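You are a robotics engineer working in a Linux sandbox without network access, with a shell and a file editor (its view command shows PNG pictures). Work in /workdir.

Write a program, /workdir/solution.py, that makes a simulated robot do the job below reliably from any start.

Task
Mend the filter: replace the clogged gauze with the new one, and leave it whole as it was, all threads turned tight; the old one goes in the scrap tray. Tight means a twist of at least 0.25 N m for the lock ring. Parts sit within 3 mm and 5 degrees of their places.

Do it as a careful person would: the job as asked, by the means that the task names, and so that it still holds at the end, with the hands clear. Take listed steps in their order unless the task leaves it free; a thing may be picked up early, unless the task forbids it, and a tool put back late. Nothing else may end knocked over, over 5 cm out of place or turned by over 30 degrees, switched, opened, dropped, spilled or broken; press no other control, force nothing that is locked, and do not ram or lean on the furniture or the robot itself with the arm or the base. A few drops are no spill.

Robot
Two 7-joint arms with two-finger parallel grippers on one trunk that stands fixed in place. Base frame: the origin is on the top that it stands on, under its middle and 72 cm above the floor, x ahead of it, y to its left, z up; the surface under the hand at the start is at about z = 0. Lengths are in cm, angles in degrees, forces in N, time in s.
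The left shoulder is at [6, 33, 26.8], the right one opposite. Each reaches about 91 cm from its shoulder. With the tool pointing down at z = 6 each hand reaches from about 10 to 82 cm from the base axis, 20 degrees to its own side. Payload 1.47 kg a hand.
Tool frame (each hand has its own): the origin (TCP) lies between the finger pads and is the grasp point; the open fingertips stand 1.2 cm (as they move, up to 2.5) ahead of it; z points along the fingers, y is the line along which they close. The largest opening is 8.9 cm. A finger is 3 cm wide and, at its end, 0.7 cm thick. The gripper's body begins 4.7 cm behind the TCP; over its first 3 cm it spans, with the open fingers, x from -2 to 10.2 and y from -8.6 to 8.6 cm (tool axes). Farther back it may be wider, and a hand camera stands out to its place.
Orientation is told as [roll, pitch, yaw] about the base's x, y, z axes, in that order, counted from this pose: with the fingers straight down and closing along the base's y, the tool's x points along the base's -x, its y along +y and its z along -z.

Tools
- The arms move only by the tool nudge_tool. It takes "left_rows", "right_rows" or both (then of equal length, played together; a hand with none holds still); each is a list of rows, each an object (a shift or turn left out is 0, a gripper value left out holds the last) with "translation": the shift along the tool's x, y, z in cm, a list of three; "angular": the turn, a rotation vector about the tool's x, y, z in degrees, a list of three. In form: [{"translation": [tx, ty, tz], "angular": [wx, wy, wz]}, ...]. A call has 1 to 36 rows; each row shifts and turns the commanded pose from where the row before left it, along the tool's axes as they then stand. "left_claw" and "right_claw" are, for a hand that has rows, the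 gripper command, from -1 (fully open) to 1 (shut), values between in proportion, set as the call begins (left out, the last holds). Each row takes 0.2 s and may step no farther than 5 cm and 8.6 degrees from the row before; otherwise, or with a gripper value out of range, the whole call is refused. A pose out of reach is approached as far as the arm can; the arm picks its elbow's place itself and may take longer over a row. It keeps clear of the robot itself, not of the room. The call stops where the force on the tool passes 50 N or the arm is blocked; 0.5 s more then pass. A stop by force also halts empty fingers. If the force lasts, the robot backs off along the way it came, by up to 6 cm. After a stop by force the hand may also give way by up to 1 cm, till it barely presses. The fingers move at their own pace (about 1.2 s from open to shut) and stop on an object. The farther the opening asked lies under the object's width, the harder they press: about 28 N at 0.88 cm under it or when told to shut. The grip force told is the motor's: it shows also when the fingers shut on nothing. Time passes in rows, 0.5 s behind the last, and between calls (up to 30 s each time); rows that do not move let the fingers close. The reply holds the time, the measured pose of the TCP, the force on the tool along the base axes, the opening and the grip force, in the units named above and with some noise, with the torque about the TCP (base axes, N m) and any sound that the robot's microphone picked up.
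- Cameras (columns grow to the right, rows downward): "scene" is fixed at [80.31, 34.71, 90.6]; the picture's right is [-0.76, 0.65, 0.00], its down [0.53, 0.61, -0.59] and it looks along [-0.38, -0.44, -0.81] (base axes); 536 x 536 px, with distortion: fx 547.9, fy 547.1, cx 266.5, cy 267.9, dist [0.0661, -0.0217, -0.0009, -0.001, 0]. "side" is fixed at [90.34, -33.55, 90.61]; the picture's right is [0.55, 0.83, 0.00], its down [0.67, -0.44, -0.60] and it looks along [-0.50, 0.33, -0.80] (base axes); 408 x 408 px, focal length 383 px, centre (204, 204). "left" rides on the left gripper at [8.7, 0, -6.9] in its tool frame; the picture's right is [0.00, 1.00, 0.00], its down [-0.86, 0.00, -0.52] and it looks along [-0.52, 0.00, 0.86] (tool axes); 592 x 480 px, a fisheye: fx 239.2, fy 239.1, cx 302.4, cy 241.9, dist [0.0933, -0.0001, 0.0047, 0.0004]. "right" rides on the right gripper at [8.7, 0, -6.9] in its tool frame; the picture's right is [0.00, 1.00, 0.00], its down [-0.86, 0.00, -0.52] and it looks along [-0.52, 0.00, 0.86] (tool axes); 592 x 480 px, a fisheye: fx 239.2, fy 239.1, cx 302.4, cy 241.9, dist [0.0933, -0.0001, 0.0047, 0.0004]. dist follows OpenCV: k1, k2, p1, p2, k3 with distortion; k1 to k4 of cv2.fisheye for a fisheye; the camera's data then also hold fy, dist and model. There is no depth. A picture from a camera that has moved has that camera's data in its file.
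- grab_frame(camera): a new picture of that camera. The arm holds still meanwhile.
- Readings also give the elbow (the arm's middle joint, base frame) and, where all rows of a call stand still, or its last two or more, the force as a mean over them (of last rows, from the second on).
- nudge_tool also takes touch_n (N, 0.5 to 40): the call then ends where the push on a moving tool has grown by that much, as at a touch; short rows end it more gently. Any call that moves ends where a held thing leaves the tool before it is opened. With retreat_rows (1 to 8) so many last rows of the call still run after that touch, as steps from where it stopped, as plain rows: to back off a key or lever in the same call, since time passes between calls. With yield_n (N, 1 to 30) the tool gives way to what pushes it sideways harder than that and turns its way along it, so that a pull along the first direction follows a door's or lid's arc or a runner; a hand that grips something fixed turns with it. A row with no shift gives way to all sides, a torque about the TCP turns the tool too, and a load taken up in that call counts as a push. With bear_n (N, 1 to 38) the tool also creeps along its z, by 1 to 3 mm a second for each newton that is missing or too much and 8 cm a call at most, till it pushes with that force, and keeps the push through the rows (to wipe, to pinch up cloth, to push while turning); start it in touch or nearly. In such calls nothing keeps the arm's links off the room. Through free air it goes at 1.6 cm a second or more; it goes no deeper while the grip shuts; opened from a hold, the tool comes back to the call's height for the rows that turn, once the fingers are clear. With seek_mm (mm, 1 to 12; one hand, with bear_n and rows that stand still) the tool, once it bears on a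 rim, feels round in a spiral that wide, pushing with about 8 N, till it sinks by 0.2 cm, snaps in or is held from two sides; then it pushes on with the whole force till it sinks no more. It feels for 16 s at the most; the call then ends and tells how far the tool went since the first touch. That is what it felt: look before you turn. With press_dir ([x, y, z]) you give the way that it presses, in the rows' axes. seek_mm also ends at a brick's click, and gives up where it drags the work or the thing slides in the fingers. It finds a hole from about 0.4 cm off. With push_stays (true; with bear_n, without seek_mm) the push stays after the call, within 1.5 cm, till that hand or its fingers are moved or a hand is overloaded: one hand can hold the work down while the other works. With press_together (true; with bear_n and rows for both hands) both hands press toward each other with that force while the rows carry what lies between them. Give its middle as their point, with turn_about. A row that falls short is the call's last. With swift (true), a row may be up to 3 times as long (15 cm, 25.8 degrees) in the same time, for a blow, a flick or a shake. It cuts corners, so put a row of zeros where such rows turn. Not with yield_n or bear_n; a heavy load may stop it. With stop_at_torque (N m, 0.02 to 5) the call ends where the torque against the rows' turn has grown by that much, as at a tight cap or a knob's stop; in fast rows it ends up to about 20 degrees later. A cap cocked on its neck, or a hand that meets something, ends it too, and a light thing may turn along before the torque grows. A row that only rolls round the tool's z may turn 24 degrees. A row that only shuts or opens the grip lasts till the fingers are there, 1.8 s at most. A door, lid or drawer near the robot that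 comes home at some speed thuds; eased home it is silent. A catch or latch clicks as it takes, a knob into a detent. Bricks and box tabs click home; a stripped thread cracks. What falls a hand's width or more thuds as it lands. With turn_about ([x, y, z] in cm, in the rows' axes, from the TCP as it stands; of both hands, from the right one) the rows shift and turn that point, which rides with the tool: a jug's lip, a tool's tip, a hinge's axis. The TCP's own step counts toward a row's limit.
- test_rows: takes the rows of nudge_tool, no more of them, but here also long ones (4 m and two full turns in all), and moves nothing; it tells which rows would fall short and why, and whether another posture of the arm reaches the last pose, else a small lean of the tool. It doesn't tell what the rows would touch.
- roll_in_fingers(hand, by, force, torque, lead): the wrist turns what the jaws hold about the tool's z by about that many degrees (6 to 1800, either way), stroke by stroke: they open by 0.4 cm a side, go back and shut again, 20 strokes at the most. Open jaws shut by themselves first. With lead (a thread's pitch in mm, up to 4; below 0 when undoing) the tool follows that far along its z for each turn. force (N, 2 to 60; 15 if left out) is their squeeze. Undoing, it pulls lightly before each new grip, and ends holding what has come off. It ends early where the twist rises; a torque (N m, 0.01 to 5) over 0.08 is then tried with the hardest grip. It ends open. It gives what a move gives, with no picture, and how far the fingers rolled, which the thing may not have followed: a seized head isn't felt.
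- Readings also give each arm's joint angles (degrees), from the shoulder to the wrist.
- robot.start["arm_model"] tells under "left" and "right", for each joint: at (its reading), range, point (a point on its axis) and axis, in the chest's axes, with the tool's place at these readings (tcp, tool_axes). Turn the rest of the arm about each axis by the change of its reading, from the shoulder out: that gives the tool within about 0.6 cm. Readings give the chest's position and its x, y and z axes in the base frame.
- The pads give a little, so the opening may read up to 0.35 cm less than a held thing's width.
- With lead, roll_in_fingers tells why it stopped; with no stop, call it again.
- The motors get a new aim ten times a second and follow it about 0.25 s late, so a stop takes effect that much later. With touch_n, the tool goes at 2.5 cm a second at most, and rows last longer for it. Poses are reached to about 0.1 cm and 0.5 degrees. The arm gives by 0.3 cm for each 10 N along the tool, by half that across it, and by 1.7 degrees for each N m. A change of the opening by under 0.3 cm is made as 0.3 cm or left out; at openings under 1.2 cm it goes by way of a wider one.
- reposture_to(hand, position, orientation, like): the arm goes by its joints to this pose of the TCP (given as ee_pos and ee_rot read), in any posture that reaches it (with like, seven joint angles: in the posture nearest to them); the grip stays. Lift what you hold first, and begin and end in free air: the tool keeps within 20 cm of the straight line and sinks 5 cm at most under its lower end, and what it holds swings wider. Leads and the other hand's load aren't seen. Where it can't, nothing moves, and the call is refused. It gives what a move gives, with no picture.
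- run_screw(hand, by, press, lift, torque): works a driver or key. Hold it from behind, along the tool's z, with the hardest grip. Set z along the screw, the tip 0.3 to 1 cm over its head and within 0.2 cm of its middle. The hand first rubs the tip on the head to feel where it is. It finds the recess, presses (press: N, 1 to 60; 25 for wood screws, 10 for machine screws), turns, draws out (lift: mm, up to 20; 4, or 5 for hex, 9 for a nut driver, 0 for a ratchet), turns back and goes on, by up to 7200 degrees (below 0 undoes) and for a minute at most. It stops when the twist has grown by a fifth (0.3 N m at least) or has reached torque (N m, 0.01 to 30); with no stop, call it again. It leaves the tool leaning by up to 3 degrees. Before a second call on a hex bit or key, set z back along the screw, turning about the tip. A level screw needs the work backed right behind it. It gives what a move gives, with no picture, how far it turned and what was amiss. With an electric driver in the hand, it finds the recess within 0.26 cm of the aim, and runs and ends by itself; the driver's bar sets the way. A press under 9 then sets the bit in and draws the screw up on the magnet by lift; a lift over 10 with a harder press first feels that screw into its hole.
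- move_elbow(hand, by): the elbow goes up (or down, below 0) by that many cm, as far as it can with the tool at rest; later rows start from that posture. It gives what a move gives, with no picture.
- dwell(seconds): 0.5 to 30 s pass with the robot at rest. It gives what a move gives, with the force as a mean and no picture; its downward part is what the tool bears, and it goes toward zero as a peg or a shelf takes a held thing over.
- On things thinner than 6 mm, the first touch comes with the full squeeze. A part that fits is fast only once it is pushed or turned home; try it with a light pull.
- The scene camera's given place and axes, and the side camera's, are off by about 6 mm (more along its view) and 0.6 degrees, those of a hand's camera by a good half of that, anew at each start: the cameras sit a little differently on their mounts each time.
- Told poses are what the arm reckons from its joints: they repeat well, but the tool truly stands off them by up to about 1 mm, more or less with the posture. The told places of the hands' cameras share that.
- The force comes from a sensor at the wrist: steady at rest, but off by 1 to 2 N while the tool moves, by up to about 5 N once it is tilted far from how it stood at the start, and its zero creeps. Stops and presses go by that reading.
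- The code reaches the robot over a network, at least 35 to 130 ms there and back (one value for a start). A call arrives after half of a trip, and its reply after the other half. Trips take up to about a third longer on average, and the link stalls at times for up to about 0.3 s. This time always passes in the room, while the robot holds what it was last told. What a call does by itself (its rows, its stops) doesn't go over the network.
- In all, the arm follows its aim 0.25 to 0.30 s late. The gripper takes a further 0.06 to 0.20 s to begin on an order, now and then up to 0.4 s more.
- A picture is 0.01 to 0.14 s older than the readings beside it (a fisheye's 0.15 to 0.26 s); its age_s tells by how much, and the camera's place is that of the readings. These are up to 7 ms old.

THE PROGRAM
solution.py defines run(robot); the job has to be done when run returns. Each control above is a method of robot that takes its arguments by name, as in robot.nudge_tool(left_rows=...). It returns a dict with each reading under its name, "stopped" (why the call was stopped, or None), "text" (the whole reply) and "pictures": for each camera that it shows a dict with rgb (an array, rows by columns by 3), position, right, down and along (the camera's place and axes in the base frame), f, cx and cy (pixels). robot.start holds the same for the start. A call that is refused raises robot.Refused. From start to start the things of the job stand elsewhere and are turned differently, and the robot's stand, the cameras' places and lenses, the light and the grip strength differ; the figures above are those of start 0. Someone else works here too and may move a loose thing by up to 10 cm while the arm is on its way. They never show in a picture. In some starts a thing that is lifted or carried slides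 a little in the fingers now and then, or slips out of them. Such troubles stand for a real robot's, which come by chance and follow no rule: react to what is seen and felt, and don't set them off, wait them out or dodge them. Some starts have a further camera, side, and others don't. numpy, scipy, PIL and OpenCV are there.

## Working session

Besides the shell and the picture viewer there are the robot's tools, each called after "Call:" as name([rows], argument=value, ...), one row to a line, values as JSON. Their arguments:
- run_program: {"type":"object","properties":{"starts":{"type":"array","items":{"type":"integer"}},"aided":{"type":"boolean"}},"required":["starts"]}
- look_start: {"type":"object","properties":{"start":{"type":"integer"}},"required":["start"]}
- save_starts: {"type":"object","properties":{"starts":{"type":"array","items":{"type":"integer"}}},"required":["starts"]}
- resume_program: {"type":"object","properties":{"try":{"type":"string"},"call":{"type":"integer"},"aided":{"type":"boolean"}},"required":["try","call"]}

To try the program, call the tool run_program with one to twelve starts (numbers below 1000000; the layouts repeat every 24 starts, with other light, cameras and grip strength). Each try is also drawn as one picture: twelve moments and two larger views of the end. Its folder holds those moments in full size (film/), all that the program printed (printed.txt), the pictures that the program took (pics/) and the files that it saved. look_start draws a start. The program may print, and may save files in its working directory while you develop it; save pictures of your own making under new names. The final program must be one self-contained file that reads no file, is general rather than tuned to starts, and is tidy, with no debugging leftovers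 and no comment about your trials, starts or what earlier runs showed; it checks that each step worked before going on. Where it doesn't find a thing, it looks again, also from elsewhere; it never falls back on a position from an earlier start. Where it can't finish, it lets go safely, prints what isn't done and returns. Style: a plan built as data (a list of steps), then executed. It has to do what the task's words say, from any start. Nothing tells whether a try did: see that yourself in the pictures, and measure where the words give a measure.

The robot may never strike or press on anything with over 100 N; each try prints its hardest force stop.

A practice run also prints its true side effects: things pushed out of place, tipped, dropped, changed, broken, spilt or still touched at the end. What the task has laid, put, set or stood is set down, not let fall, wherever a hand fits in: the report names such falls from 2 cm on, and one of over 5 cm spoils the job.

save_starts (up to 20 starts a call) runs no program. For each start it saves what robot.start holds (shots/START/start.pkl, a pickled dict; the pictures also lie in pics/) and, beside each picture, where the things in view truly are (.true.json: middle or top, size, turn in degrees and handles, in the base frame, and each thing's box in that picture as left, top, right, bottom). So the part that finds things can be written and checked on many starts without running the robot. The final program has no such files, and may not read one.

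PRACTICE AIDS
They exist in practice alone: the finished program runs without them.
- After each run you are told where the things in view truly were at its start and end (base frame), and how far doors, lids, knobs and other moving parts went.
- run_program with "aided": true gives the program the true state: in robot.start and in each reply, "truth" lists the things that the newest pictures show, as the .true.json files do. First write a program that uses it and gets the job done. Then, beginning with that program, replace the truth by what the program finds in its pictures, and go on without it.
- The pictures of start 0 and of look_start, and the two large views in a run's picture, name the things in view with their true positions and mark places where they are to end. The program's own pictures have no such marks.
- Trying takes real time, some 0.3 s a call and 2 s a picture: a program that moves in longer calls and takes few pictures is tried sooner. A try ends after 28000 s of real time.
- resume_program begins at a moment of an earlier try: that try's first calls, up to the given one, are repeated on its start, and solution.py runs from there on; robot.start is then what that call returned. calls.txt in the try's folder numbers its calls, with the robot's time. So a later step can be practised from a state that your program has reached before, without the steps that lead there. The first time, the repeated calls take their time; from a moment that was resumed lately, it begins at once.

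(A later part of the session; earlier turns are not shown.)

```bash
cd /workdir && wc -l src/*.py dev/aid.py dev/fake.py && cat dev/build.sh && cat src/1_body.py && cat src/2_room.py
```

```text
  180 src/1_body.py
  158 src/2_room.py
  261 src/3_sight.py
  194 src/4_drive.py
  497 src/5_job.py
  100 dev/aid.py
   65 dev/fake.py
 1455 total
cd /workdir; cat src/[1-9]*.py $1 > solution.py; python3 -m pyflakes solution.py 2>/dev/null; python3 -c "import ast;ast.parse(open('solution.py').read())"
"""Replace the clogged gauze of the sludge filter. Lengths are in cm, angles in degrees."""
from collections import namedtuple
from itertools import product

import cv2
import numpy as np
from scipy import ndimage, optimize
from scipy.spatial.transform import Rotation

HANDS = ("left", "right")
TOOL_DOWN = np.diag([-1.0, 1.0, -1.0])
LEVEL, UP = np.eye(3)[:2], np.eye(3)[2]


class Trouble(Exception):
    """A step cannot be done."""


class Slip(Trouble):
    """A held part has left the fingers."""


# ---------------------------------------------------------------- the robot's body

# Capsules (end, end, radius). Links: of the right arm stretched upright, from its shoulder.
LINK_SHAPES = [
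    [((0, 0, -25), (0, 0, -13), 4.8), ((-6, 0, -23), (-6, 0, -23), 3.0)],
    [((0, 0, -9), (0, -1.5, 0), 5.2), ((0, 7.2, 0), (0, 7.2, 0), 5.2)],
    [((0, 7.2, 5.5), (0, 7.2, 11), 5.2), ((0, 0, 11), (0, 0, 16), 4.8)],
    [((0, 0, 20), (1, 2, 27), 4.4), ((5.3, 3, 29.3), (5.3, -2, 29.3), 4.6)],
    [((5.3, -6, 29.3), (-2.5, -6, 38), 4.5), ((-2.5, -1.5, 38), (-2.5, 0, 47), 4.5)],
    [((-2.5, -1, 51), (-2.5, -3.5, 63.5), 3.8)],
    [((-2.5, 1, 63.5), (-10.1, 1, 63.5), 4.2), ((-10.1, 0, 68.5), (-10.1, 0, 68.5), 4.2)],
]
MAST_SHAPE = [((0, 0, 1.5), (0, 0, 1.5), 5.4), ((-9, 0, 8), (5.5, 0, 8), 3.3),
              ((0, 0, 10), (-15.5, 0, 66), 2.2), ((-15.5, 0, 66), (-15.5, 0, 80), 2.2),
              ((-13.5, -3, 82), (-13.5, 3, 82), 4.5)]


def hand_shape(width):
    """The gripper with its camera in the tool frame, at an opening."""
    shape = [((0, 0, -16), (0, 0, -16), 3.9), ((0, -1.8, -12), (0, 1.8, -12), 3.3),
             ((0, -2.4, -7.6), (0, 2.4, -7.6), 3.1), ((-3.4, 0, -10.5), (-3.4, 0, -10.5), 2.6),
             ((8.6, 0, -7.7), (8.6, 0, -7.7), 2.0), ((5.3, 0, -10.3), (5.3, 0, -10.3), 1.3)]
    for side in (-1, 1):
        knuckle, finger = side * (width / 2 + 2.8), side * (width / 2 + 0.4)
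        shape += [((0, knuckle, -5.8), (0, knuckle, -5.8), 1.6), ((0, finger, -3), (0, finger, 1), 1.5)]
    return shape


def balls_of(capsules):
    """Rows (x, y, z, radius) of balls that fill capsules."""
    rows = []
    for a, b, radius in capsules:
        count = int(np.ceil(np.linalg.norm(np.subtract(b, a)) / (1.3 * radius))) + 1
        rows += [(*centre, radius) for centre in np.linspace(a, b, count)]
    return np.array(rows, float).reshape(-1, 4)


def turn(axis, degrees):
    """Rotation matrices about a unit axis, one for each angle."""
    angle = np.radians(degrees)[..., None, None]
    cross = np.cross(np.eye(3), axis)
    return np.eye(3) + np.sin(angle) * cross + (1 - np.cos(angle)) * (cross @ cross)


def tool_axes(yaw, lean=0.0):
    """The tool's axes with its wrist leaning toward the azimuth yaw (its camera is opposite)."""
    return turn(UP, yaw) @ turn(np.array([0.0, 1.0, 0.0]), lean) @ TOOL_DOWN


def heading(degrees):
    return np.stack([np.cos(np.radians(degrees)), np.sin(np.radians(degrees))], -1)


def between(values, low, high):
    return (values > low) & (values < high)


def wrapped(degrees):
    return (degrees + 180) % 360 - 180


def at_height(xy, z):
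    return np.concatenate([xy, np.full(np.shape(xy)[:-1] + (1,), z, float)], axis=-1)


class Arm:
    """Kinematics and shape of one arm; every method takes a batch of postures."""

    def __init__(self, start, hand):
        model = start["arm_model"][hand]
        points, axes = np.array(model["point"], float), np.array(model["axis"], float)
        tcp, tool = np.array(model["tcp"], float), np.array(model["tool_axes"], float).T
        axes /= np.linalg.norm(axes, axis=1, keepdims=True)
        for j, reading in enumerate(model["at"]):
            back, pivot = turn(axes[j], -reading), points[j].copy()
            points[j:], axes[j:] = (points[j:] - pivot) @ back.T + pivot, axes[j:] @ back.T
            tcp, tool = back @ (tcp - pivot) + pivot, back @ tool
        chest = np.array(start["chest position"], float)
        self.points, self.axes, self.tcp = points + chest, axes, tcp + chest
        self.tool = Rotation.from_matrix(tool).as_matrix()
        self.low, self.high = np.array(model["range"], float).T
        self.fence = (-180.0, 180.0)  # how far the room lets the first joint turn
        self.mirror = np.sign(axes[0, 2])
        self.link_balls = [balls_of(shape) * (1, self.mirror, 1, 1) + (*self.points[0], 0)
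                           for shape in LINK_SHAPES]

    def links(self, q):
        """Rotation and shift of the base and of each link from the upright posture."""
        q = np.atleast_2d(q)
        rot, shift = np.empty((len(q), 8, 3, 3)), np.zeros((len(q), 8, 3))
        rot[:, 0] = np.eye(3)
        for j, (axis, pivot) in enumerate(zip(self.axes, self.points)):
            rot[:, j + 1] = rot[:, j] @ turn(axis, q[:, j])
            shift[:, j + 1] = shift[:, j] + (rot[:, j] - rot[:, j + 1]) @ pivot
        return rot, shift

    def pose(self, q):
        rot, shift = self.links(q)
        return rot[:, 7] @ self.tcp + shift[:, 7], rot[:, 7] @ self.tool

    def solve(self, q, place, axes, rounds=25):
        """Postures that reach a pose from q by the least joint motion, and which of them do."""
        q = np.array(np.atleast_2d(q), float)
        for _ in range(rounds):
            rot, shift = self.links(q)
            tcp, tool = rot[:, 7] @ self.tcp + shift[:, 7], rot[:, 7] @ self.tool
            twist = Rotation.from_matrix(axes @ tool.transpose(0, 2, 1)).as_rotvec()
            error = np.hstack([place - tcp, 30 * twist])
            size = np.linalg.norm(error, axis=1)
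            if size.max() < 0.05:
                break
            spin = np.einsum("njab,jb->nja", rot[:, :7], self.axes)
            lever = tcp[:, None] - np.einsum("njab,jb->nja", rot[:, :7], self.points) - shift[:, :7]
            jacobian = np.concatenate([np.cross(spin, lever), 30 * spin], axis=2)
            damping = (0.1 + np.minimum(size, 15))[:, None, None] * np.eye(6)
            error *= (15 / np.maximum(size, 15))[:, None]
            step = jacobian @ np.linalg.solve(jacobian.transpose(0, 2, 1) @ jacobian + damping, error[..., None])
            q = np.clip(q + np.degrees(step[..., 0]), self.low, self.high)
        return q, size < 0.2

    def random_postures(self, rng, count):
        """Postures with the elbow up and the tool pointing down."""
        q = rng.uniform((-150, -70, -100, 20, 0, 0, -160), (150, 70, 100, 160, 0, 0, 160), (count, 7))
        down = -self.links(q)[0][:, 4, 2]
        q[:, 4] = self.mirror * np.degrees(np.arctan2(down[:, 1], down[:, 0]))
        q[:, 5] = np.degrees(np.arccos(down[:, 2]))
        return q

    def seeds(self, rng, place, axes):
        """For each pose, a random posture that faces it with the hand rolled as it asks."""
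        q = self.random_postures(rng, len(axes))
        now, wanted = (self.pose(q)[0] - self.points[0]), place - self.points[0]
        swing = np.arctan2(wanted[..., 1], wanted[..., 0]) - np.arctan2(now[:, 1], now[:, 0])
        q[:, 0] += self.mirror * np.degrees(swing)
        roll = self.pose(q)[1].transpose(0, 2, 1) @ axes
        q[:, 6] += self.mirror * np.degrees(np.arctan2(-roll[:, 0, 1], roll[:, 1, 1]))
        return wrapped(q)

    def strain(self, q):
        """How far, in degrees, postures are twisted out of the upright plane through shoulder and tool."""
        out = self.pose(q)[0] - self.points[0]
        aside = q[:, 0] - self.mirror * np.degrees(np.arctan2(out[:, 1], out[:, 0]))
        return np.abs(wrapped(aside)) + np.abs(q[:, 2]) + np.abs(q[:, 4])

    def balls(self, q, hand):
        """Centres, radii and link numbers of the arm's balls; hand holds those of the tool frame."""
        rot, shift = self.links(q)
        groups = self.link_balls + [np.c_[hand[:, :3] @ self.tool.T + self.tcp, hand[:, 3]]]
        centres = [g[:, :3] @ rot[:, j].transpose(0, 2, 1) + shift[:, j, None] for j, g in enumerate(groups)]
        numbers = [np.full(len(g), j) for j, g in enumerate(groups)]
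        return np.concatenate(centres, axis=1), np.vstack(groups)[:, 3], np.concatenate(numbers)


def gaps(a, a_radii, b, b_radii):
    """Gaps between two sets of balls."""
    squared = (a * a).sum(-1)[..., None] + (b * b).sum(-1)[..., None, :] - 2 * a @ np.swapaxes(b, -1, -2)
    return np.sqrt(np.maximum(squared, 0)) - a_radii[:, None] - b_radii


# ---------------------------------------------------------------- the room and ways through it

TABLE_DEPTH = 70.0
LEAFLET_HALF = 21.0
LEAFLET_SECTION = np.array([(-9.7, 0.0), (5.5, 26.5), (9.7, 0.0)])  # front foot, top, back foot
BOARD_HALF = np.array([9.5, 5.0])
TRAY_HALF = np.array([7.0, 5.5])


def local(points, place):
    """Points in the frame of a place (x, y, turn)."""
    return (points - (place[0], place[1], 0.0)) @ turn(UP, place[2])


def block_distance(points, place, half, height, rounding=0.0):
    """Distance to an upright block on the table, whose outline may be rounded."""
    p = local(points, place)
    outside = np.maximum(np.abs(p[..., :2]) - half, 0)
    flat = np.maximum(np.hypot(outside[..., 0], outside[..., 1]) - rounding, 0)
    return np.hypot(flat, np.maximum(p[..., 2] - height, 0))


def leaflet_distance(points, place):
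    p = local(points, place)
    across, inside = np.inf, p[..., 2] > -1
    for a, b in zip(LEAFLET_SECTION, LEAFLET_SECTION[1:]):
        rel, edge = p[..., 1:] - a, b - a
        share = np.clip(rel @ edge / (edge @ edge), 0, 1)
        across = np.minimum(across, np.linalg.norm(rel - share[..., None] * edge, axis=-1))
        inside &= rel @ (edge[1], -edge[0]) > 0
    return np.hypot(np.where(inside, 0, across), np.maximum(np.abs(p[..., 0]) - LEAFLET_HALF, 0))


class Room:
    """What is known to stand on and around the table."""

    def __init__(self):
        self.table = None  # least and greatest x and y
        self.leaflet = None  # x, y, turn
        self.blocks = {}  # name: list of the arguments of block_distance

    def things_distance(self, points, ignore=()):
        distance = np.full(points.shape[:-1], np.inf)
        for name, blocks in self.blocks.items():
            if name not in ignore:
                for block in blocks:
                    distance = np.minimum(distance, block_distance(points, *block))
        return distance

    def walls_distance(self, points):
        """Distance to the leaflet, and to the wall along the table's edge behind it."""
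        if self.leaflet is None:
            return np.full(points.shape[:-1], np.inf)
        ahead = heading(self.leaflet[2] + 90)[0] > 0
        back, front = self.table[:, 0]
        wall = front - points[..., 0] if ahead else points[..., 0] - min(back, front - TABLE_DEPTH)
        return np.minimum(leaflet_distance(points, self.leaflet), wall + 1.0)

    def hides(self, eye, points):
        """Which points lie behind the leaflet's face."""
        if self.leaflet is None:
            return np.zeros(points.shape[:-1], bool)
        a, b = local(eye, self.leaflet), local(points, self.leaflet)
        foot, slope = LEAFLET_SECTION[0], LEAFLET_SECTION[1] - LEAFLET_SECTION[0]
        before, after = [(p[..., 1:] - foot) @ (slope[1], -slope[0]) for p in (a, b)]
        hit = a + (b - a) * (before / (before - after + 1e-9))[..., None]
        return ((before * after < 0) & (np.abs(hit[..., 0]) < LEAFLET_HALF + 1)
                & (hit[..., 2] > -1.5) & (hit[..., 2] < LEAFLET_SECTION[1, 1] + 1))


class Space:
    """The postures that are free for one arm while the other stands still.

    near names the things that the hand is meant to come near; without any, it also keeps well over the table."""

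    MAST = balls_of(MAST_SHAPE)

    def __init__(self, arm, room, other, hand, near=()):
        self.arm, self.room, self.other, self.hand, self.near = arm, room, other, hand, near

    def slack(self, q):
        """The room to spare in each posture, beyond a margin for each kind of neighbour."""
        q = np.atleast_2d(q)
        centres, radii, links = self.arm.balls(q, self.hand)
        moving, outer, inner = links > 1, links > 4, links < 3
        c, r = centres[:, moving], radii[moving]
        wrist, wrist_radii = centres[:, outer], radii[outer]
        floor = np.full(len(r), 0.5 if self.near else 4.5)
        floor[-len(self.hand):] -= 9 * bool(self.near) * (self.hand[:, 2] > -4)
        spare = [
            (self.room.walls_distance(c) - r - np.where(links[moving] > 2, 2.0, 1.0)).min(1),
            (self.room.things_distance(c, self.near) - r).min(1) - 0.7,
            (c[..., 2] - r - floor).min(1),
            gaps(c, r, self.MAST[:, :3], self.MAST[:, 3]).min((1, 2)) - 1.2,
            gaps(c, r, self.other[:, :3], self.other[:, 3]).min((1, 2)) - 2.6,
            gaps(wrist, wrist_radii, centres[:, inner], radii[inner]).min((1, 2)) - 2.2,
            (np.minimum(q - self.arm.low, self.arm.high - q).min(1) - 4) / 3,
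            np.where(between(q[:, 0], *self.arm.fence), np.inf, -9),
            (q[:, 3] - 12) / 3,  # the elbow is not stretched
            (q[:, 5] - 4) / 3,  # the wrist is not flipped
        ]
        return np.min(spare, axis=0)

    def follow(self, q, poses):
        """Run postures through tool poses as the arm would: the least slack, and the last postures."""
        least = self.slack(q)
        for place, axes in poses:
            q, reached = self.arm.solve(q, place, axes, rounds=8)
            least = np.minimum(least, np.where(reached, self.slack(q), -9))
        return least, q

    def route(self, start, goal, rng, tilt, spare):
        """Postures to pass between two postures with slack to spare and no more than a tilt of the tool, or None."""
        ends = np.array([start, goal])
        at_ends = self.slack(ends) - 0.3
        upright = min(np.cos(np.radians(tilt)), (-self.arm.pose(ends)[1][:, 2, 2]).min() - 0.01)

        def free(a, b):
            q = np.linspace(a, b, int(np.abs(b - a).max() / 3) + 2)
            away = np.abs(q[:, None, :6] - ends[:, :6]).max(2)
            needed = np.minimum((at_ends + 0.06 * away).min(1), spare)
            return (self.slack(q) >= needed).all() and (-self.arm.pose(q)[1][:, 2, 2] >= upright).all()

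        if free(start, goal):
            return [goal]
        samples = self.arm.random_postures(rng, 1200)
        samples = samples[self.slack(samples) > spare]
        trees = [[(start,)], [(goal,)]]
        for count, sample in enumerate(samples):
            grown, other = trees[count % 2], trees[1 - count % 2]
            branch = min(grown, key=lambda b: np.linalg.norm(b[-1][:4] - sample[:4]))
            step = sample - branch[-1]
            node = branch[-1] + step * min(1, rng.uniform(15, 60) / np.abs(step[:4]).max())
            if not free(branch[-1], node):
                continue
            grown.append(branch + (node,))
            mate = min(other, key=lambda b: np.linalg.norm(b[-1][:4] - node[:4]))
            if free(node, mate[-1]):
                path = grown[-1] + mate[::-1]
                return straightened(list(path[::-1] if count % 2 else path), free, rng)[1:]
        return None


def straightened(path, free, rng):
    """Cut the corners of a path where the way is free."""
    for _ in range(25):
        i, j = sorted(rng.choice(len(path) - 1, 2, replace=False))
        a, b = [path[k] + rng.random() * (path[k + 1] - path[k]) for k in (i, j)]
        if free(a, b):
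            path = path[:i + 1] + [a, b] + path[j + 1:]
    short = [path.pop(0)]
    while path:
        far = next((k for k in range(len(path) - 1, 0, -1) if free(short[-1], path[k])), 0)
        short.append(path[far])
        path = path[far + 1:]
    return short
```

```bash
cd /workdir && cat src/3_sight.py
```

```text
# ---------------------------------------------------------------- seeing

# Colours as tests on log(green / red), log(green / blue) and log(green), all less the table's.
COLOURS = {
    "table": lambda a, b, v: (a + b > -0.1) & between(a, -0.08, 0.2) & between(b, -0.12, 0.3) & (v > -1.2),
    "other": lambda a, b, v: ~COLOURS["table"](a, b, v),
    "red": lambda a, b, v: (a < -0.85) & (b < 0.45) & (v > -2.2),
    "blue": lambda a, b, v: (a > 0.25) & (b < -0.45) & (v > -1.6),
    "wood": lambda a, b, v: between(a, -0.5, -0.22) & (b > 0.1) & (v > -1.5),
    "white": lambda a, b, v: between(a, -0.2, -0.03) & between(b, -0.3, -0.08) & (v > -0.1),
    "steel": lambda a, b, v: (between(a, -0.18, 0.03) & between(b, -0.35, -0.07) & (v < 0.15)
                              | (v < -1.1) & (np.abs(a) < 0.3) & between(b, -0.4, 0.2)),
}


def mounted(told, mount):
    """A camera's told place and axes, corrected by a shift and a turn in its own frame."""
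    eye, axes = told
    return eye + axes @ mount[:3], axes @ Rotation.from_rotvec(mount[3:], degrees=True).as_matrix()


class View:
    """A picture with its camera; balls are those of the robot, which may hide things."""

    def __init__(self, picture, balls, mount):
        axes = np.column_stack([picture[k] for k in ("right", "down", "along")])
        self.told = np.array(picture["position"], float), Rotation.from_matrix(axes).as_matrix()
        self.eye, self.axes = mounted(self.told, mount)
        self.focal = np.array([picture["f"], picture.get("fy", picture["f"])], float)
        self.centre = np.array([picture["cx"], picture["cy"]], float)
        self.fisheye = picture.get("model") == "fisheye"
        self.dist = np.r_[picture.get("dist", []), np.zeros(5)]
        self.rgb = np.asarray(picture["rgb"], np.float32)
        self.widest = 1.6 if self.fisheye else np.arctan(0.6 * np.hypot(*self.rgb.shape[:2]) / self.focal[0])
        log = np.log(cv2.GaussianBlur(self.rgb, (0, 0), 0.8) + 6)
        tone = np.dstack([log[..., 1] - log[..., 0], log[..., 1] - log[..., 2], log[..., 1]])
        green = (tone.min(2) > 0) & between(tone[..., 0] + tone[..., 1], 0.2, 0.5) & (tone[..., 2] > 4.2)
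        self.tone = tone - (np.median(tone[green], axis=0) if green.sum() > 500 else np.float32((0.11, 0.19, 5.1)))
        self.depth = self.depth_of(balls)
        self.shades = np.log(self.rgb + 25)

    def bent(self, angle):
        """Distance from the picture's centre, in focal lengths, of a ray at an angle to the axis."""
        k = self.dist
        if self.fisheye:
            return angle * np.polyval([k[3], k[2], k[1], k[0], 1], angle ** 2)
        slope = np.tan(np.minimum(angle, self.widest))
        return slope * np.polyval([k[4], k[1], k[0], 1], slope ** 2)

    def pixels(self, points):
        p = (points - self.eye) @ self.axes
        off = np.hypot(p[..., 0], p[..., 1]) + 1e-9
        scale = self.bent(np.arctan2(off, p[..., 2])) / off
        return (p[..., :2] * scale[..., None] * self.focal + self.centre).astype(np.float32)

    def depth_of(self, balls):
        """How far each fourth pixel sees before it meets the robot; 0 outside a fisheye's circle."""
        rows, columns = np.mgrid[1.5:self.rgb.shape[0]:4, 1.5:self.rgb.shape[1]:4]
        flat = (np.dstack([columns, rows]) - self.centre) / self.focal
        off = np.linalg.norm(flat, axis=2) + 1e-9
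        angles = np.linspace(0, self.widest, 200)
        angle = np.interp(off, self.bent(angles), angles)
        rays = np.dstack([flat * (np.sin(angle) / off)[..., None], np.cos(angle)]) @ self.axes.T
        centres = balls[:, :3] - self.eye
        range2 = (centres ** 2).sum(1)
        apart = range2 > (balls[:, 3] + 1.5) ** 2
        along = rays @ centres[apart].T
        met = (along > 0) & (range2[apart] - along ** 2 < (balls[apart, 3] + 0.4) ** 2)
        depth = np.where(met, along - balls[apart, 3], 1e3).min(2, initial=1e3)
        return np.where(self.fisheye & (off > 1.15), 0, depth).astype(np.float32)

    def sees(self, points):
        """Which points of a grid are in the picture and not behind the robot."""
        depth = cv2.remap(self.depth, (self.pixels(points) - 1.5) / 4, None, cv2.INTER_NEAREST)
        return depth > np.linalg.norm(points - self.eye, axis=-1)

    def shows(self, colour, points):
        """How far the picture has a colour where it shows the points of a grid."""
        mask = COLOURS[colour](*np.moveaxis(self.tone, 2, 0)).astype(np.float32)
        return cv2.remap(mask, self.pixels(points), None, cv2.INTER_LINEAR)

    def edge_strength(self, points, tangents, blur):
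        """How clearly the picture has an edge along the tangent at each point of a grid, up to 1."""
        at = self.pixels(points)
        along = self.pixels(points + 0.05 * tangents) - at
        along *= blur / (np.linalg.norm(along, axis=-1, keepdims=True) + 1e-9)
        shades = cv2.GaussianBlur(self.shades, (0, 0), 0.8 * blur)
        strengths = []
        for way in (along[..., ::-1] * np.float32((1, -1)), along):
            before, after = [cv2.remap(shades, at + side * way, None, cv2.INTER_CUBIC) for side in (-1, 1)]
            change = np.linalg.norm(after - before, axis=-1)
            strengths.append(change / (change + 0.2))
        return strengths[0] - strengths[1]


def grid(low, high, step, z=0.0):
    x, y = np.meshgrid(np.arange(low[0], high[0], step), np.arange(low[1], high[1], step), indexing="ij")
    return np.dstack([x, y, np.full_like(x, z)])


def find_table(views):
    """The least and greatest x and y of the green top that the robot stands on."""
    points = grid((-80.0, -120.0), (110.0, 120.0), 1.0)
    votes = [(v.shows("table", points) > 0.5, v.sees(points) & (np.linalg.norm(points - v.eye, axis=2) < 2 * v.eye[2]))
             for v in views]
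    green = sum(g & s for g, s in votes) > 0.3 * sum(s for _, s in votes)
    labels, _ = ndimage.label(ndimage.binary_opening(green, np.ones((3, 3))))
    sizes = np.bincount(labels[np.linalg.norm(points, axis=2) < 45], minlength=labels.max() + 1)
    sizes[0] = 0
    top = points[sizes[labels] > 0.1 * sizes.max()][:, :2]
    return np.percentile(top, (0.3, 99.7), axis=0)


def find_leaflet(views, table):
    """The leaflet's place (x, y, turn) whose outline best covers what hides the table, or None."""
    points = grid(table[0], table[1], 1.0)
    green = [v.shows("table", points) * v.sees(points) for v in views]
    evidence = [(v.sees(points) - 2.5 * g).astype(np.float32) for v, g in zip(views, green)]
    corners = np.array([(x, *yz) for x in (-LEAFLET_HALF, LEAFLET_HALF) for yz in LEAFLET_SECTION])

    def fit(place):
        solid, total = corners @ turn(UP, place[2]).T + (place[0], place[1], 0), 0.0
        for view, weights in zip(views, evidence):
            stretch = view.eye[2] / np.maximum(view.eye[2] - solid[:, 2:], 2)
            cast = (view.eye + (solid - view.eye) * stretch)[:, :2] - table[0]
            outline = cv2.convexHull(np.round(cast[:, ::-1] * 16).astype(np.int32))
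            total += weights[cv2.fillConvexPoly(np.zeros(weights.shape, np.uint8), outline, 1, shift=4) > 0].sum()
        return total

    bare, tries = np.max(green, axis=0), []
    for angle in np.arange(0.0, 180.0, 12.0):
        foot = block_distance(grid((-24.0, -24.0), (25.0, 25.0), 1.0), (0, 0, angle), (LEAFLET_HALF, 9.0), 1) == 0
        share = cv2.filter2D(np.pad(bare, 24, constant_values=1), -1, foot / foot.sum())[24:-24, 24:-24]
        tries += [(x, y, angle + flip) for x, y, _ in points[::3, ::3][share[::3, ::3] < 0.2] for flip in (0, 180)]
    if not tries:
        return None
    fits = []
    for place in sorted(tries, key=fit)[-6:]:
        simplex = np.vstack([place, place + np.diag([2.0, 2.0, 6.0])])
        fits.append(optimize.minimize(lambda p: -fit(p), place, method="Nelder-Mead",
                                      options={"initial_simplex": simplex, "xatol": 0.1, "fatol": 2}))
    best = min(fits, key=lambda f: f.fun)
    return best.x if -best.fun > 700 else None


def match(views, room, points, step, slices, angle=0.0):
    """For each grid point, how well the views show a thing there, up to 1.

    A slice is (colour, height, half sizes, rounding): a level outline that has the colour inside
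    and lacks it in a band around."""
    offsets = grid((-12.0, -12.0), (12.01, 12.01), step)
    total, weight = 0.0, 0.0
    for view in views:
        score, known = 0.0, 1.0
        for colour, z, half, rounding in slices:
            apart = block_distance(offsets, (0, 0, angle), half, 1, rounding)
            inner, band = [k / k.sum() for k in (apart == 0, between(apart, 0.6, 2.0))]
            level = points + z * UP
            seen = (view.sees(level) & ~room.hides(view.eye, level)).astype(np.float32)
            shown = view.shows(colour, level) * seen
            share = cv2.filter2D(seen, -1, inner)
            score += (cv2.filter2D(shown, -1, inner) / np.maximum(share, 0.3) - cv2.filter2D(shown, -1, band))
            known *= share
        trust = known * np.minimum(1, view.focal[0] / np.linalg.norm(points - view.eye, axis=2) / 6)
        total, weight = total + trust * score / len(slices), weight + trust
    return total / (weight + 0.3)


def find_thing(views, room, slices, low, high, ignore=()):
    """The best match (x, y, turn) in an area where nothing else is known to stand, and its score."""
    step = 0.5 if max(np.max(s[2]) + s[3] for s in slices) < 4 else 1.0
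    points = grid(np.maximum(low, room.table[0]), np.minimum(high, room.table[1]), step)
    vacant = (room.things_distance(points, ignore) > 0.5) & (room.walls_distance(points) > 1)
    best = (-1.0, None)
    for angle in np.arange(0.0, 180.0, 10.0) if step == 1 else (0.0,):
        score = np.where(vacant, match(views, room, points, step, slices, angle), -1)
        peak = np.unravel_index(score.argmax(), score.shape)
        if score[peak] > best[0]:
            best = (score[peak], np.array([*points[peak][:2], angle]))
    return best


def find_turn(views, room, slices, xy):
    """How a thing that stands at a known spot is turned."""
    points = grid(xy - 13, xy + 13.5, 1.0)
    return max(np.arange(0.0, 180.0, 5.0), key=lambda angle: match(views, room, points, 1.0, slices, angle)[13, 13])


def fit_mount(sightings):
    """The camera mount under which (view, point) pairs of one spot agree best, and the spots that they give."""
    def spots(mount):
        found = []
        for view, point in sightings:
            eye, axes = mounted(view.told, mount)
            ray = axes @ view.axes.T @ (point - view.eye)
            found.append((eye + ray * (point[2] - eye[2]) / ray[2])[:2])
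        return np.array(found)

    def misfit(mount):
        found = spots(mount)
        return np.r_[(found - found.mean(0)).ravel() / 0.04, mount / (0.25, 0.25, 0.45, 0.35, 0.35, 0.35)]

    mount = optimize.least_squares(misfit, np.zeros(6)).x
    return mount, spots(mount)


# Round things as cylinders (radius, top, bottom), from the middle of their top; a hole's rim has no length.
SHAPES = {
    "knob": [(1.06, 0, -1.75)],
    "canister": [(0.56, 0, 0), (2.13, -0.1, -6.6)],
    "baffle": [(1.02, 0, 0), (1.51, 0, -1.05)],
    "gauze": [(1.17, 0, 0), (1.42, 0, -5.6)],
    "stand": [(0.6, 0, 0), (2.4, 0, -3.0)],
}


def outline(shape, eye):
    """Points and tangents of the edges of a shape that an eye sees, all in the shape's frame."""
    facing, distance = np.degrees(np.arctan2(eye[1], eye[0])), np.hypot(eye[0], eye[1])
    edges = []
    for radius, top, bottom in shape:
        half = np.degrees(np.arccos(min(radius / distance, 1)))
        edges += [(angle, radius, top, 1) for angle in np.arange(0, 360, 6)]
        if bottom < top and half > 0:
            edges += [(facing + angle, radius, bottom, 1) for angle in np.arange(-half, half, 9)]
            edges += [(facing + side * half, radius, z, 0) for side in (-1, 1) for z in np.arange(bottom, top, 0.3)]
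    angle, radius, z, rim = np.array(edges, float).T
    points = np.c_[radius[:, None] * heading(angle), z]
    tangents = np.c_[rim[:, None] * heading(angle + 90), 1 - rim]
    rays = points + np.linspace(0.01, 0.6, 60)[:, None, None] * (eye - points)
    hidden = sum(between(rays[..., 2], bottom, top) & (np.hypot(rays[..., 0], rays[..., 1]) < radius - 0.02)
                 for radius, top, bottom in shape).any(0)
    return points[~hidden], tangents[~hidden]


def fit_outline(view, shape, top, reach, ways=LEVEL):
    """Shift an upright shape along some ways till it fits a view; returns the middle of its top and the fit, up to 1."""
    for span, step, blur in ((reach, 0.12, 1.6), (min(reach, 0.36), 0.06, 1.0), (0.1, 0.02, 0.8)):
        tops = top + np.array(list(product(np.arange(-span, span + 1e-6, step), repeat=len(ways)))) @ ways
        points, tangents = outline(SHAPES[shape], view.eye - top)
        scores = view.edge_strength(tops[:, None] + points, tangents, blur).mean(1)
        top = tops[scores.argmax()]
    return top, scores.max()


def find_round(view, shape, xy, z, reach):
    """Where the top of an upright round thing is, at a height and near a spot, or None."""
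    top, score = fit_outline(view, shape, at_height(xy, z), reach)
    return top[:2] if score > 0.3 else None


LOOKS = {
    "filter": [("red", 16.5, 0, 1.1), ("blue", 8.0, 0, 3.0)],
    "board": [("other", 1.2, BOARD_HALF - 0.3, 0)],
    "stand": [("wood", 2.8, 0, 2.2), ("wood", 0.6, 0, 2.2)],
    "tray": [("white", 1.5, TRAY_HALF - 0.3, 0)],
    "new gauze": [("steel", z, 0, 1.3) for z in (0.8, 3.0, 5.3)],
    "canister": [("blue", 1.2, 0, 3.0), ("steel", 7.6, 0, 2.0)],
    "flow baffle": [("white", 1.5, 0, 1.5)],
}
```

```bash
cd /workdir && cat src/4_drive.py
```

```text
# ---------------------------------------------------------------- moving

# script gives, for an array of options, the tool's poses from the work backward to where it begins;
# shape is the hand's meanwhile, near names what it is meant to come near, liking favours options.
Work = namedtuple("Work", "hand script options shape near liking", defaults=((), 0.0))
Stance = namedtuple("Stance", "score slack option posture")
YAWS = np.arange(-180.0, 180.0, 15.0)


def other_hand(hand):
    return HANDS[1 - HANDS.index(hand)]


class Driver:
    """The robot, with its last readings, its commanded poses and what it knows of the room."""

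    def __init__(self, robot):
        self.robot, self.reply, self.room = robot, robot.start, Room()
        self.rng = np.random.default_rng(0)
        self.arms = {hand: Arm(robot.start, hand) for hand in HANDS}
        self.aim = {hand: self.pose(hand) for hand in HANDS}
        self.load = {hand: [] for hand in HANDS}  # capsules of what each hand holds
        self.mounts = {}  # how each hand's camera is off
        self.homes, self.parked = {}, set()

    def read(self, hand, name):
        return np.array(self.reply[f"{hand}_{name}"], float)

    def posture(self, hand):
        return self.read(hand, "joint angles")

    def pose(self, hand):
        rotation = Rotation.from_euler("xyz", self.read(hand, "ee_rot"), degrees=True)
        return self.read(hand, "ee_pos"), rotation.as_matrix() @ TOOL_DOWN

    def hand_balls(self, hand):
        return balls_of(hand_shape(self.read(hand, "width")) + self.load[hand])

    def balls(self, hand, posture=None):
        centres, radii, _ = self.arms[hand].balls(self.posture(hand) if posture is None else posture,
                                                  self.hand_balls(hand))
        return np.c_[centres[0], radii]

    def look(self, camera):
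        self.rest()
        return self.view(camera, self.robot.grab_frame(camera=camera)["pictures"][camera])

    def view(self, camera, picture):
        balls = np.vstack([Space.MAST] + [self.balls(hand) for hand in HANDS])
        return View(picture, balls, self.mounts.get(camera, np.zeros(6)))

    def rest(self):
        self.reply = self.robot.dwell(seconds=0.5)

    def nudge(self, hand, rows, **options):
        """Play rows; returns why they were stopped, if they were."""
        self.reply = self.robot.nudge_tool(**{f"{hand}_rows": rows}, **options)
        return self.reply["stopped"]

    def grip(self, hand, width):
        """Drive the fingers to an opening; returns the opening that they reach."""
        self.nudge(hand, [{}, {}], **{f"{hand}_claw": float(np.clip(1 - width / 4.45, -1, 1))})
        return self.read(hand, "width")

    def move(self, hand, place, axes, step=3.0, turn_step=8.0, **options):
        """Go straight to a pose, in rows of at most step and turn_step; returns why it stopped short."""
        start, now = self.aim[hand]
        twist = Rotation.from_matrix(now.T @ axes).as_rotvec()
        count = int(max(np.linalg.norm(place - start) / step, np.degrees(np.linalg.norm(twist)) / turn_step)) + 1
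        rows = []
        for _ in range(count):
            rows.append({"translation": (now.T @ (place - start) / count).tolist(),
                         "angular": (np.degrees(twist) / count).tolist()})
            now = now @ Rotation.from_rotvec(twist / count).as_matrix()
        self.aim[hand] = (place, axes)
        for first in range(0, count, 36):
            stopped = self.nudge(hand, rows[first:first + 36], **options)
            if stopped:
                self.aim[hand] = self.pose(hand)
                return stopped
        return None

    def settle(self, hand, place, axes, within=0.05):
        """Go to a pose in free air and take out what is left of the error."""
        for _ in range(5):
            stopped = self.move(hand, place, axes)
            self.rest()
            self.aim[hand] = at, now = self.pose(hand)
            if stopped or np.abs(at - place).max() < within and np.abs(now - axes).max() < 0.012:
                break
        if np.linalg.norm(at - place) > 0.5:
            raise Trouble(f"the {hand} hand does not get to {place.round(1)}")

    def roll(self, hand, yaw, **options):
        """Turn a tool that points down by an angle about the upright; returns why it stopped short."""
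        count = int(abs(yaw) / 12) + 1
        stopped = self.nudge(hand, [{"angular": [0, 0, -yaw / count]}] * count, **options)
        self.aim[hand] = self.pose(hand)
        return stopped

    def fence_in(self):
        """Find how far each shoulder can turn before it meets the leaflet."""
        for hand, arm in self.arms.items():
            now, swings = self.posture(hand)[0], np.arange(-180.0, 181.0, 2.0)
            centres, radii, links = arm.balls(np.outer(swings, np.eye(7)[0]), self.hand_balls(hand))
            clearance = (self.room.walls_distance(centres) - radii)[:, links == 1].min(1)
            blocked = swings[clearance < min(1.0, np.interp(now, swings, clearance) - 0.3)]
            arm.fence = blocked[blocked < now].max(initial=-180), blocked[blocked > now].min(initial=180)

    def choose_homes(self, xy):
        """Choose the postures to rest in: the hands high up, turned outward and away from the work at a spot."""
        q = np.array([(first, 15, third, 100, 0, 65, 0)
                      for first in range(-160, 110, 10) for third in range(-135, 91, 15)], float)
        for hand, arm in self.arms.items():
            shape = balls_of(hand_shape(8.9))
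            centres, radii, _ = arm.balls(q, shape)
            away = (np.linalg.norm(centres[..., :2] - xy, axis=2) - radii).min(1)
            slack = Space(arm, self.room, Space.MAST, shape).slack(q)
            awkward = np.abs(q[:, 0] + q[:, 2] + 80) / 30 + np.abs(q[:, 2]) / 100
            self.homes[hand] = q[np.argmax(np.minimum(slack, 4) + np.minimum(away, 11) - awkward)]

    def park(self, hand):
        if hand not in self.parked:
            if not self.travel(hand, self.homes[hand]):
                raise Trouble(f"the {hand} arm finds no way aside")
            self.parked.add(hand)

    def space(self, work):
        idle = other_hand(work.hand)
        return Space(self.arms[work.hand], self.room, self.balls(idle, self.homes[idle]), balls_of(work.shape), work.near)

    def stance(self, work, seed=0):
        """The option and the posture to begin in that give most room for a work with least strain."""
        arm, space, repeats = self.arms[work.hand], self.space(work), 300 // len(work.options) + 4
        options = np.concatenate([work.options] * repeats)
        liking = np.tile(np.broadcast_to(work.liking, len(work.options)), repeats)
        poses = [(np.broadcast_to(place, (len(options), 3)), axes) for place, axes in work.script(options)]
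        first, reached = arm.solve(arm.seeds(np.random.default_rng(seed), *poses[0]), *poses[0])
        slack = np.where(reached, space.slack(first), -9)
        kept = np.argsort(-slack)[:max(np.sum(slack > -1), 1)]
        least, q = space.follow(first[kept], [(place[kept], axes[kept]) for place, axes in poses[1:]])
        least = np.minimum(least, slack[kept])
        effort = np.abs(q - self.posture(work.hand)) @ (1, 1, 1, 1, 1, 1, 0.4)
        score = (np.minimum(least, 2.5) + 2 * np.minimum(least - 0.5, 0) + liking[kept]
                 - 0.001 * effort - 0.005 * arm.strain(q))
        best = score.argmax()
        return Stance(score[best], least[best], options[kept[best]], q[best])

    def slack_ahead(self, work, option):
        """The least room for a work from the posture that the arm is in."""
        poses = work.script(np.array([option]))[::-1]
        return self.space(work).follow(self.posture(work.hand)[None], poses)[0][0]

    def take(self, work):
        """Bring a hand to where a work begins, with the other one parked; returns the option chosen."""
        self.park(other_hand(work.hand))
        for _ in range(2):
            for seed in (0, *self.rng.integers(1, 10 ** 6, 2)):
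                stance = self.stance(work, seed)
                if (stance.slack > -0.5 and self.travel(work.hand, stance.posture)
                        and self.slack_ahead(work, stance.option) > min(stance.slack, 0.5) - 0.6):
                    return stance.option
        raise Trouble(f"the {work.hand} arm has no room to work")

    def travel(self, hand, goal):
        """Go through free air to the tool pose of a posture; tells whether the arm got there."""
        arm = self.arms[hand]
        self.parked.discard(hand)
        for spare in (1.5, 1.5, 0.8, 0.3):
            space = Space(arm, self.room, self.balls(other_hand(hand)), self.hand_balls(hand))
            way = space.route(self.posture(hand), goal, self.rng, 40 if self.load[hand] else 60, spare)
            if way is not None:
                all(self.swing(hand, posture) for posture in way)
            place, axes = arm.pose(goal)
            if np.abs(self.pose(hand)[0] - place).max() < 1 and np.abs(self.pose(hand)[1] - axes).max() < 0.05:
                return True
        return False

    def swing(self, hand, goal):
        """Go straight by the joints, in short swings; tells whether the arm kept to that way."""
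        arm, start = self.arms[hand], self.posture(hand)
        for q in np.linspace(start, goal, int(np.abs(goal - start)[:6].max() / 45) + 2)[1:]:
            place, axes = arm.pose(q)
            angles = Rotation.from_matrix(axes[0] @ TOOL_DOWN).as_euler("xyz", degrees=True)
            try:
                self.reply = self.robot.reposture_to(hand=hand, position=place[0].tolist(),
                                                     orientation=angles.tolist(), like=q.tolist())
            except self.robot.Refused:
                return False
            self.aim[hand] = self.pose(hand)
            if self.reply["stopped"] or np.abs(self.balls(hand) - self.balls(hand, q)).max() > 6:
                return False
        return True
```

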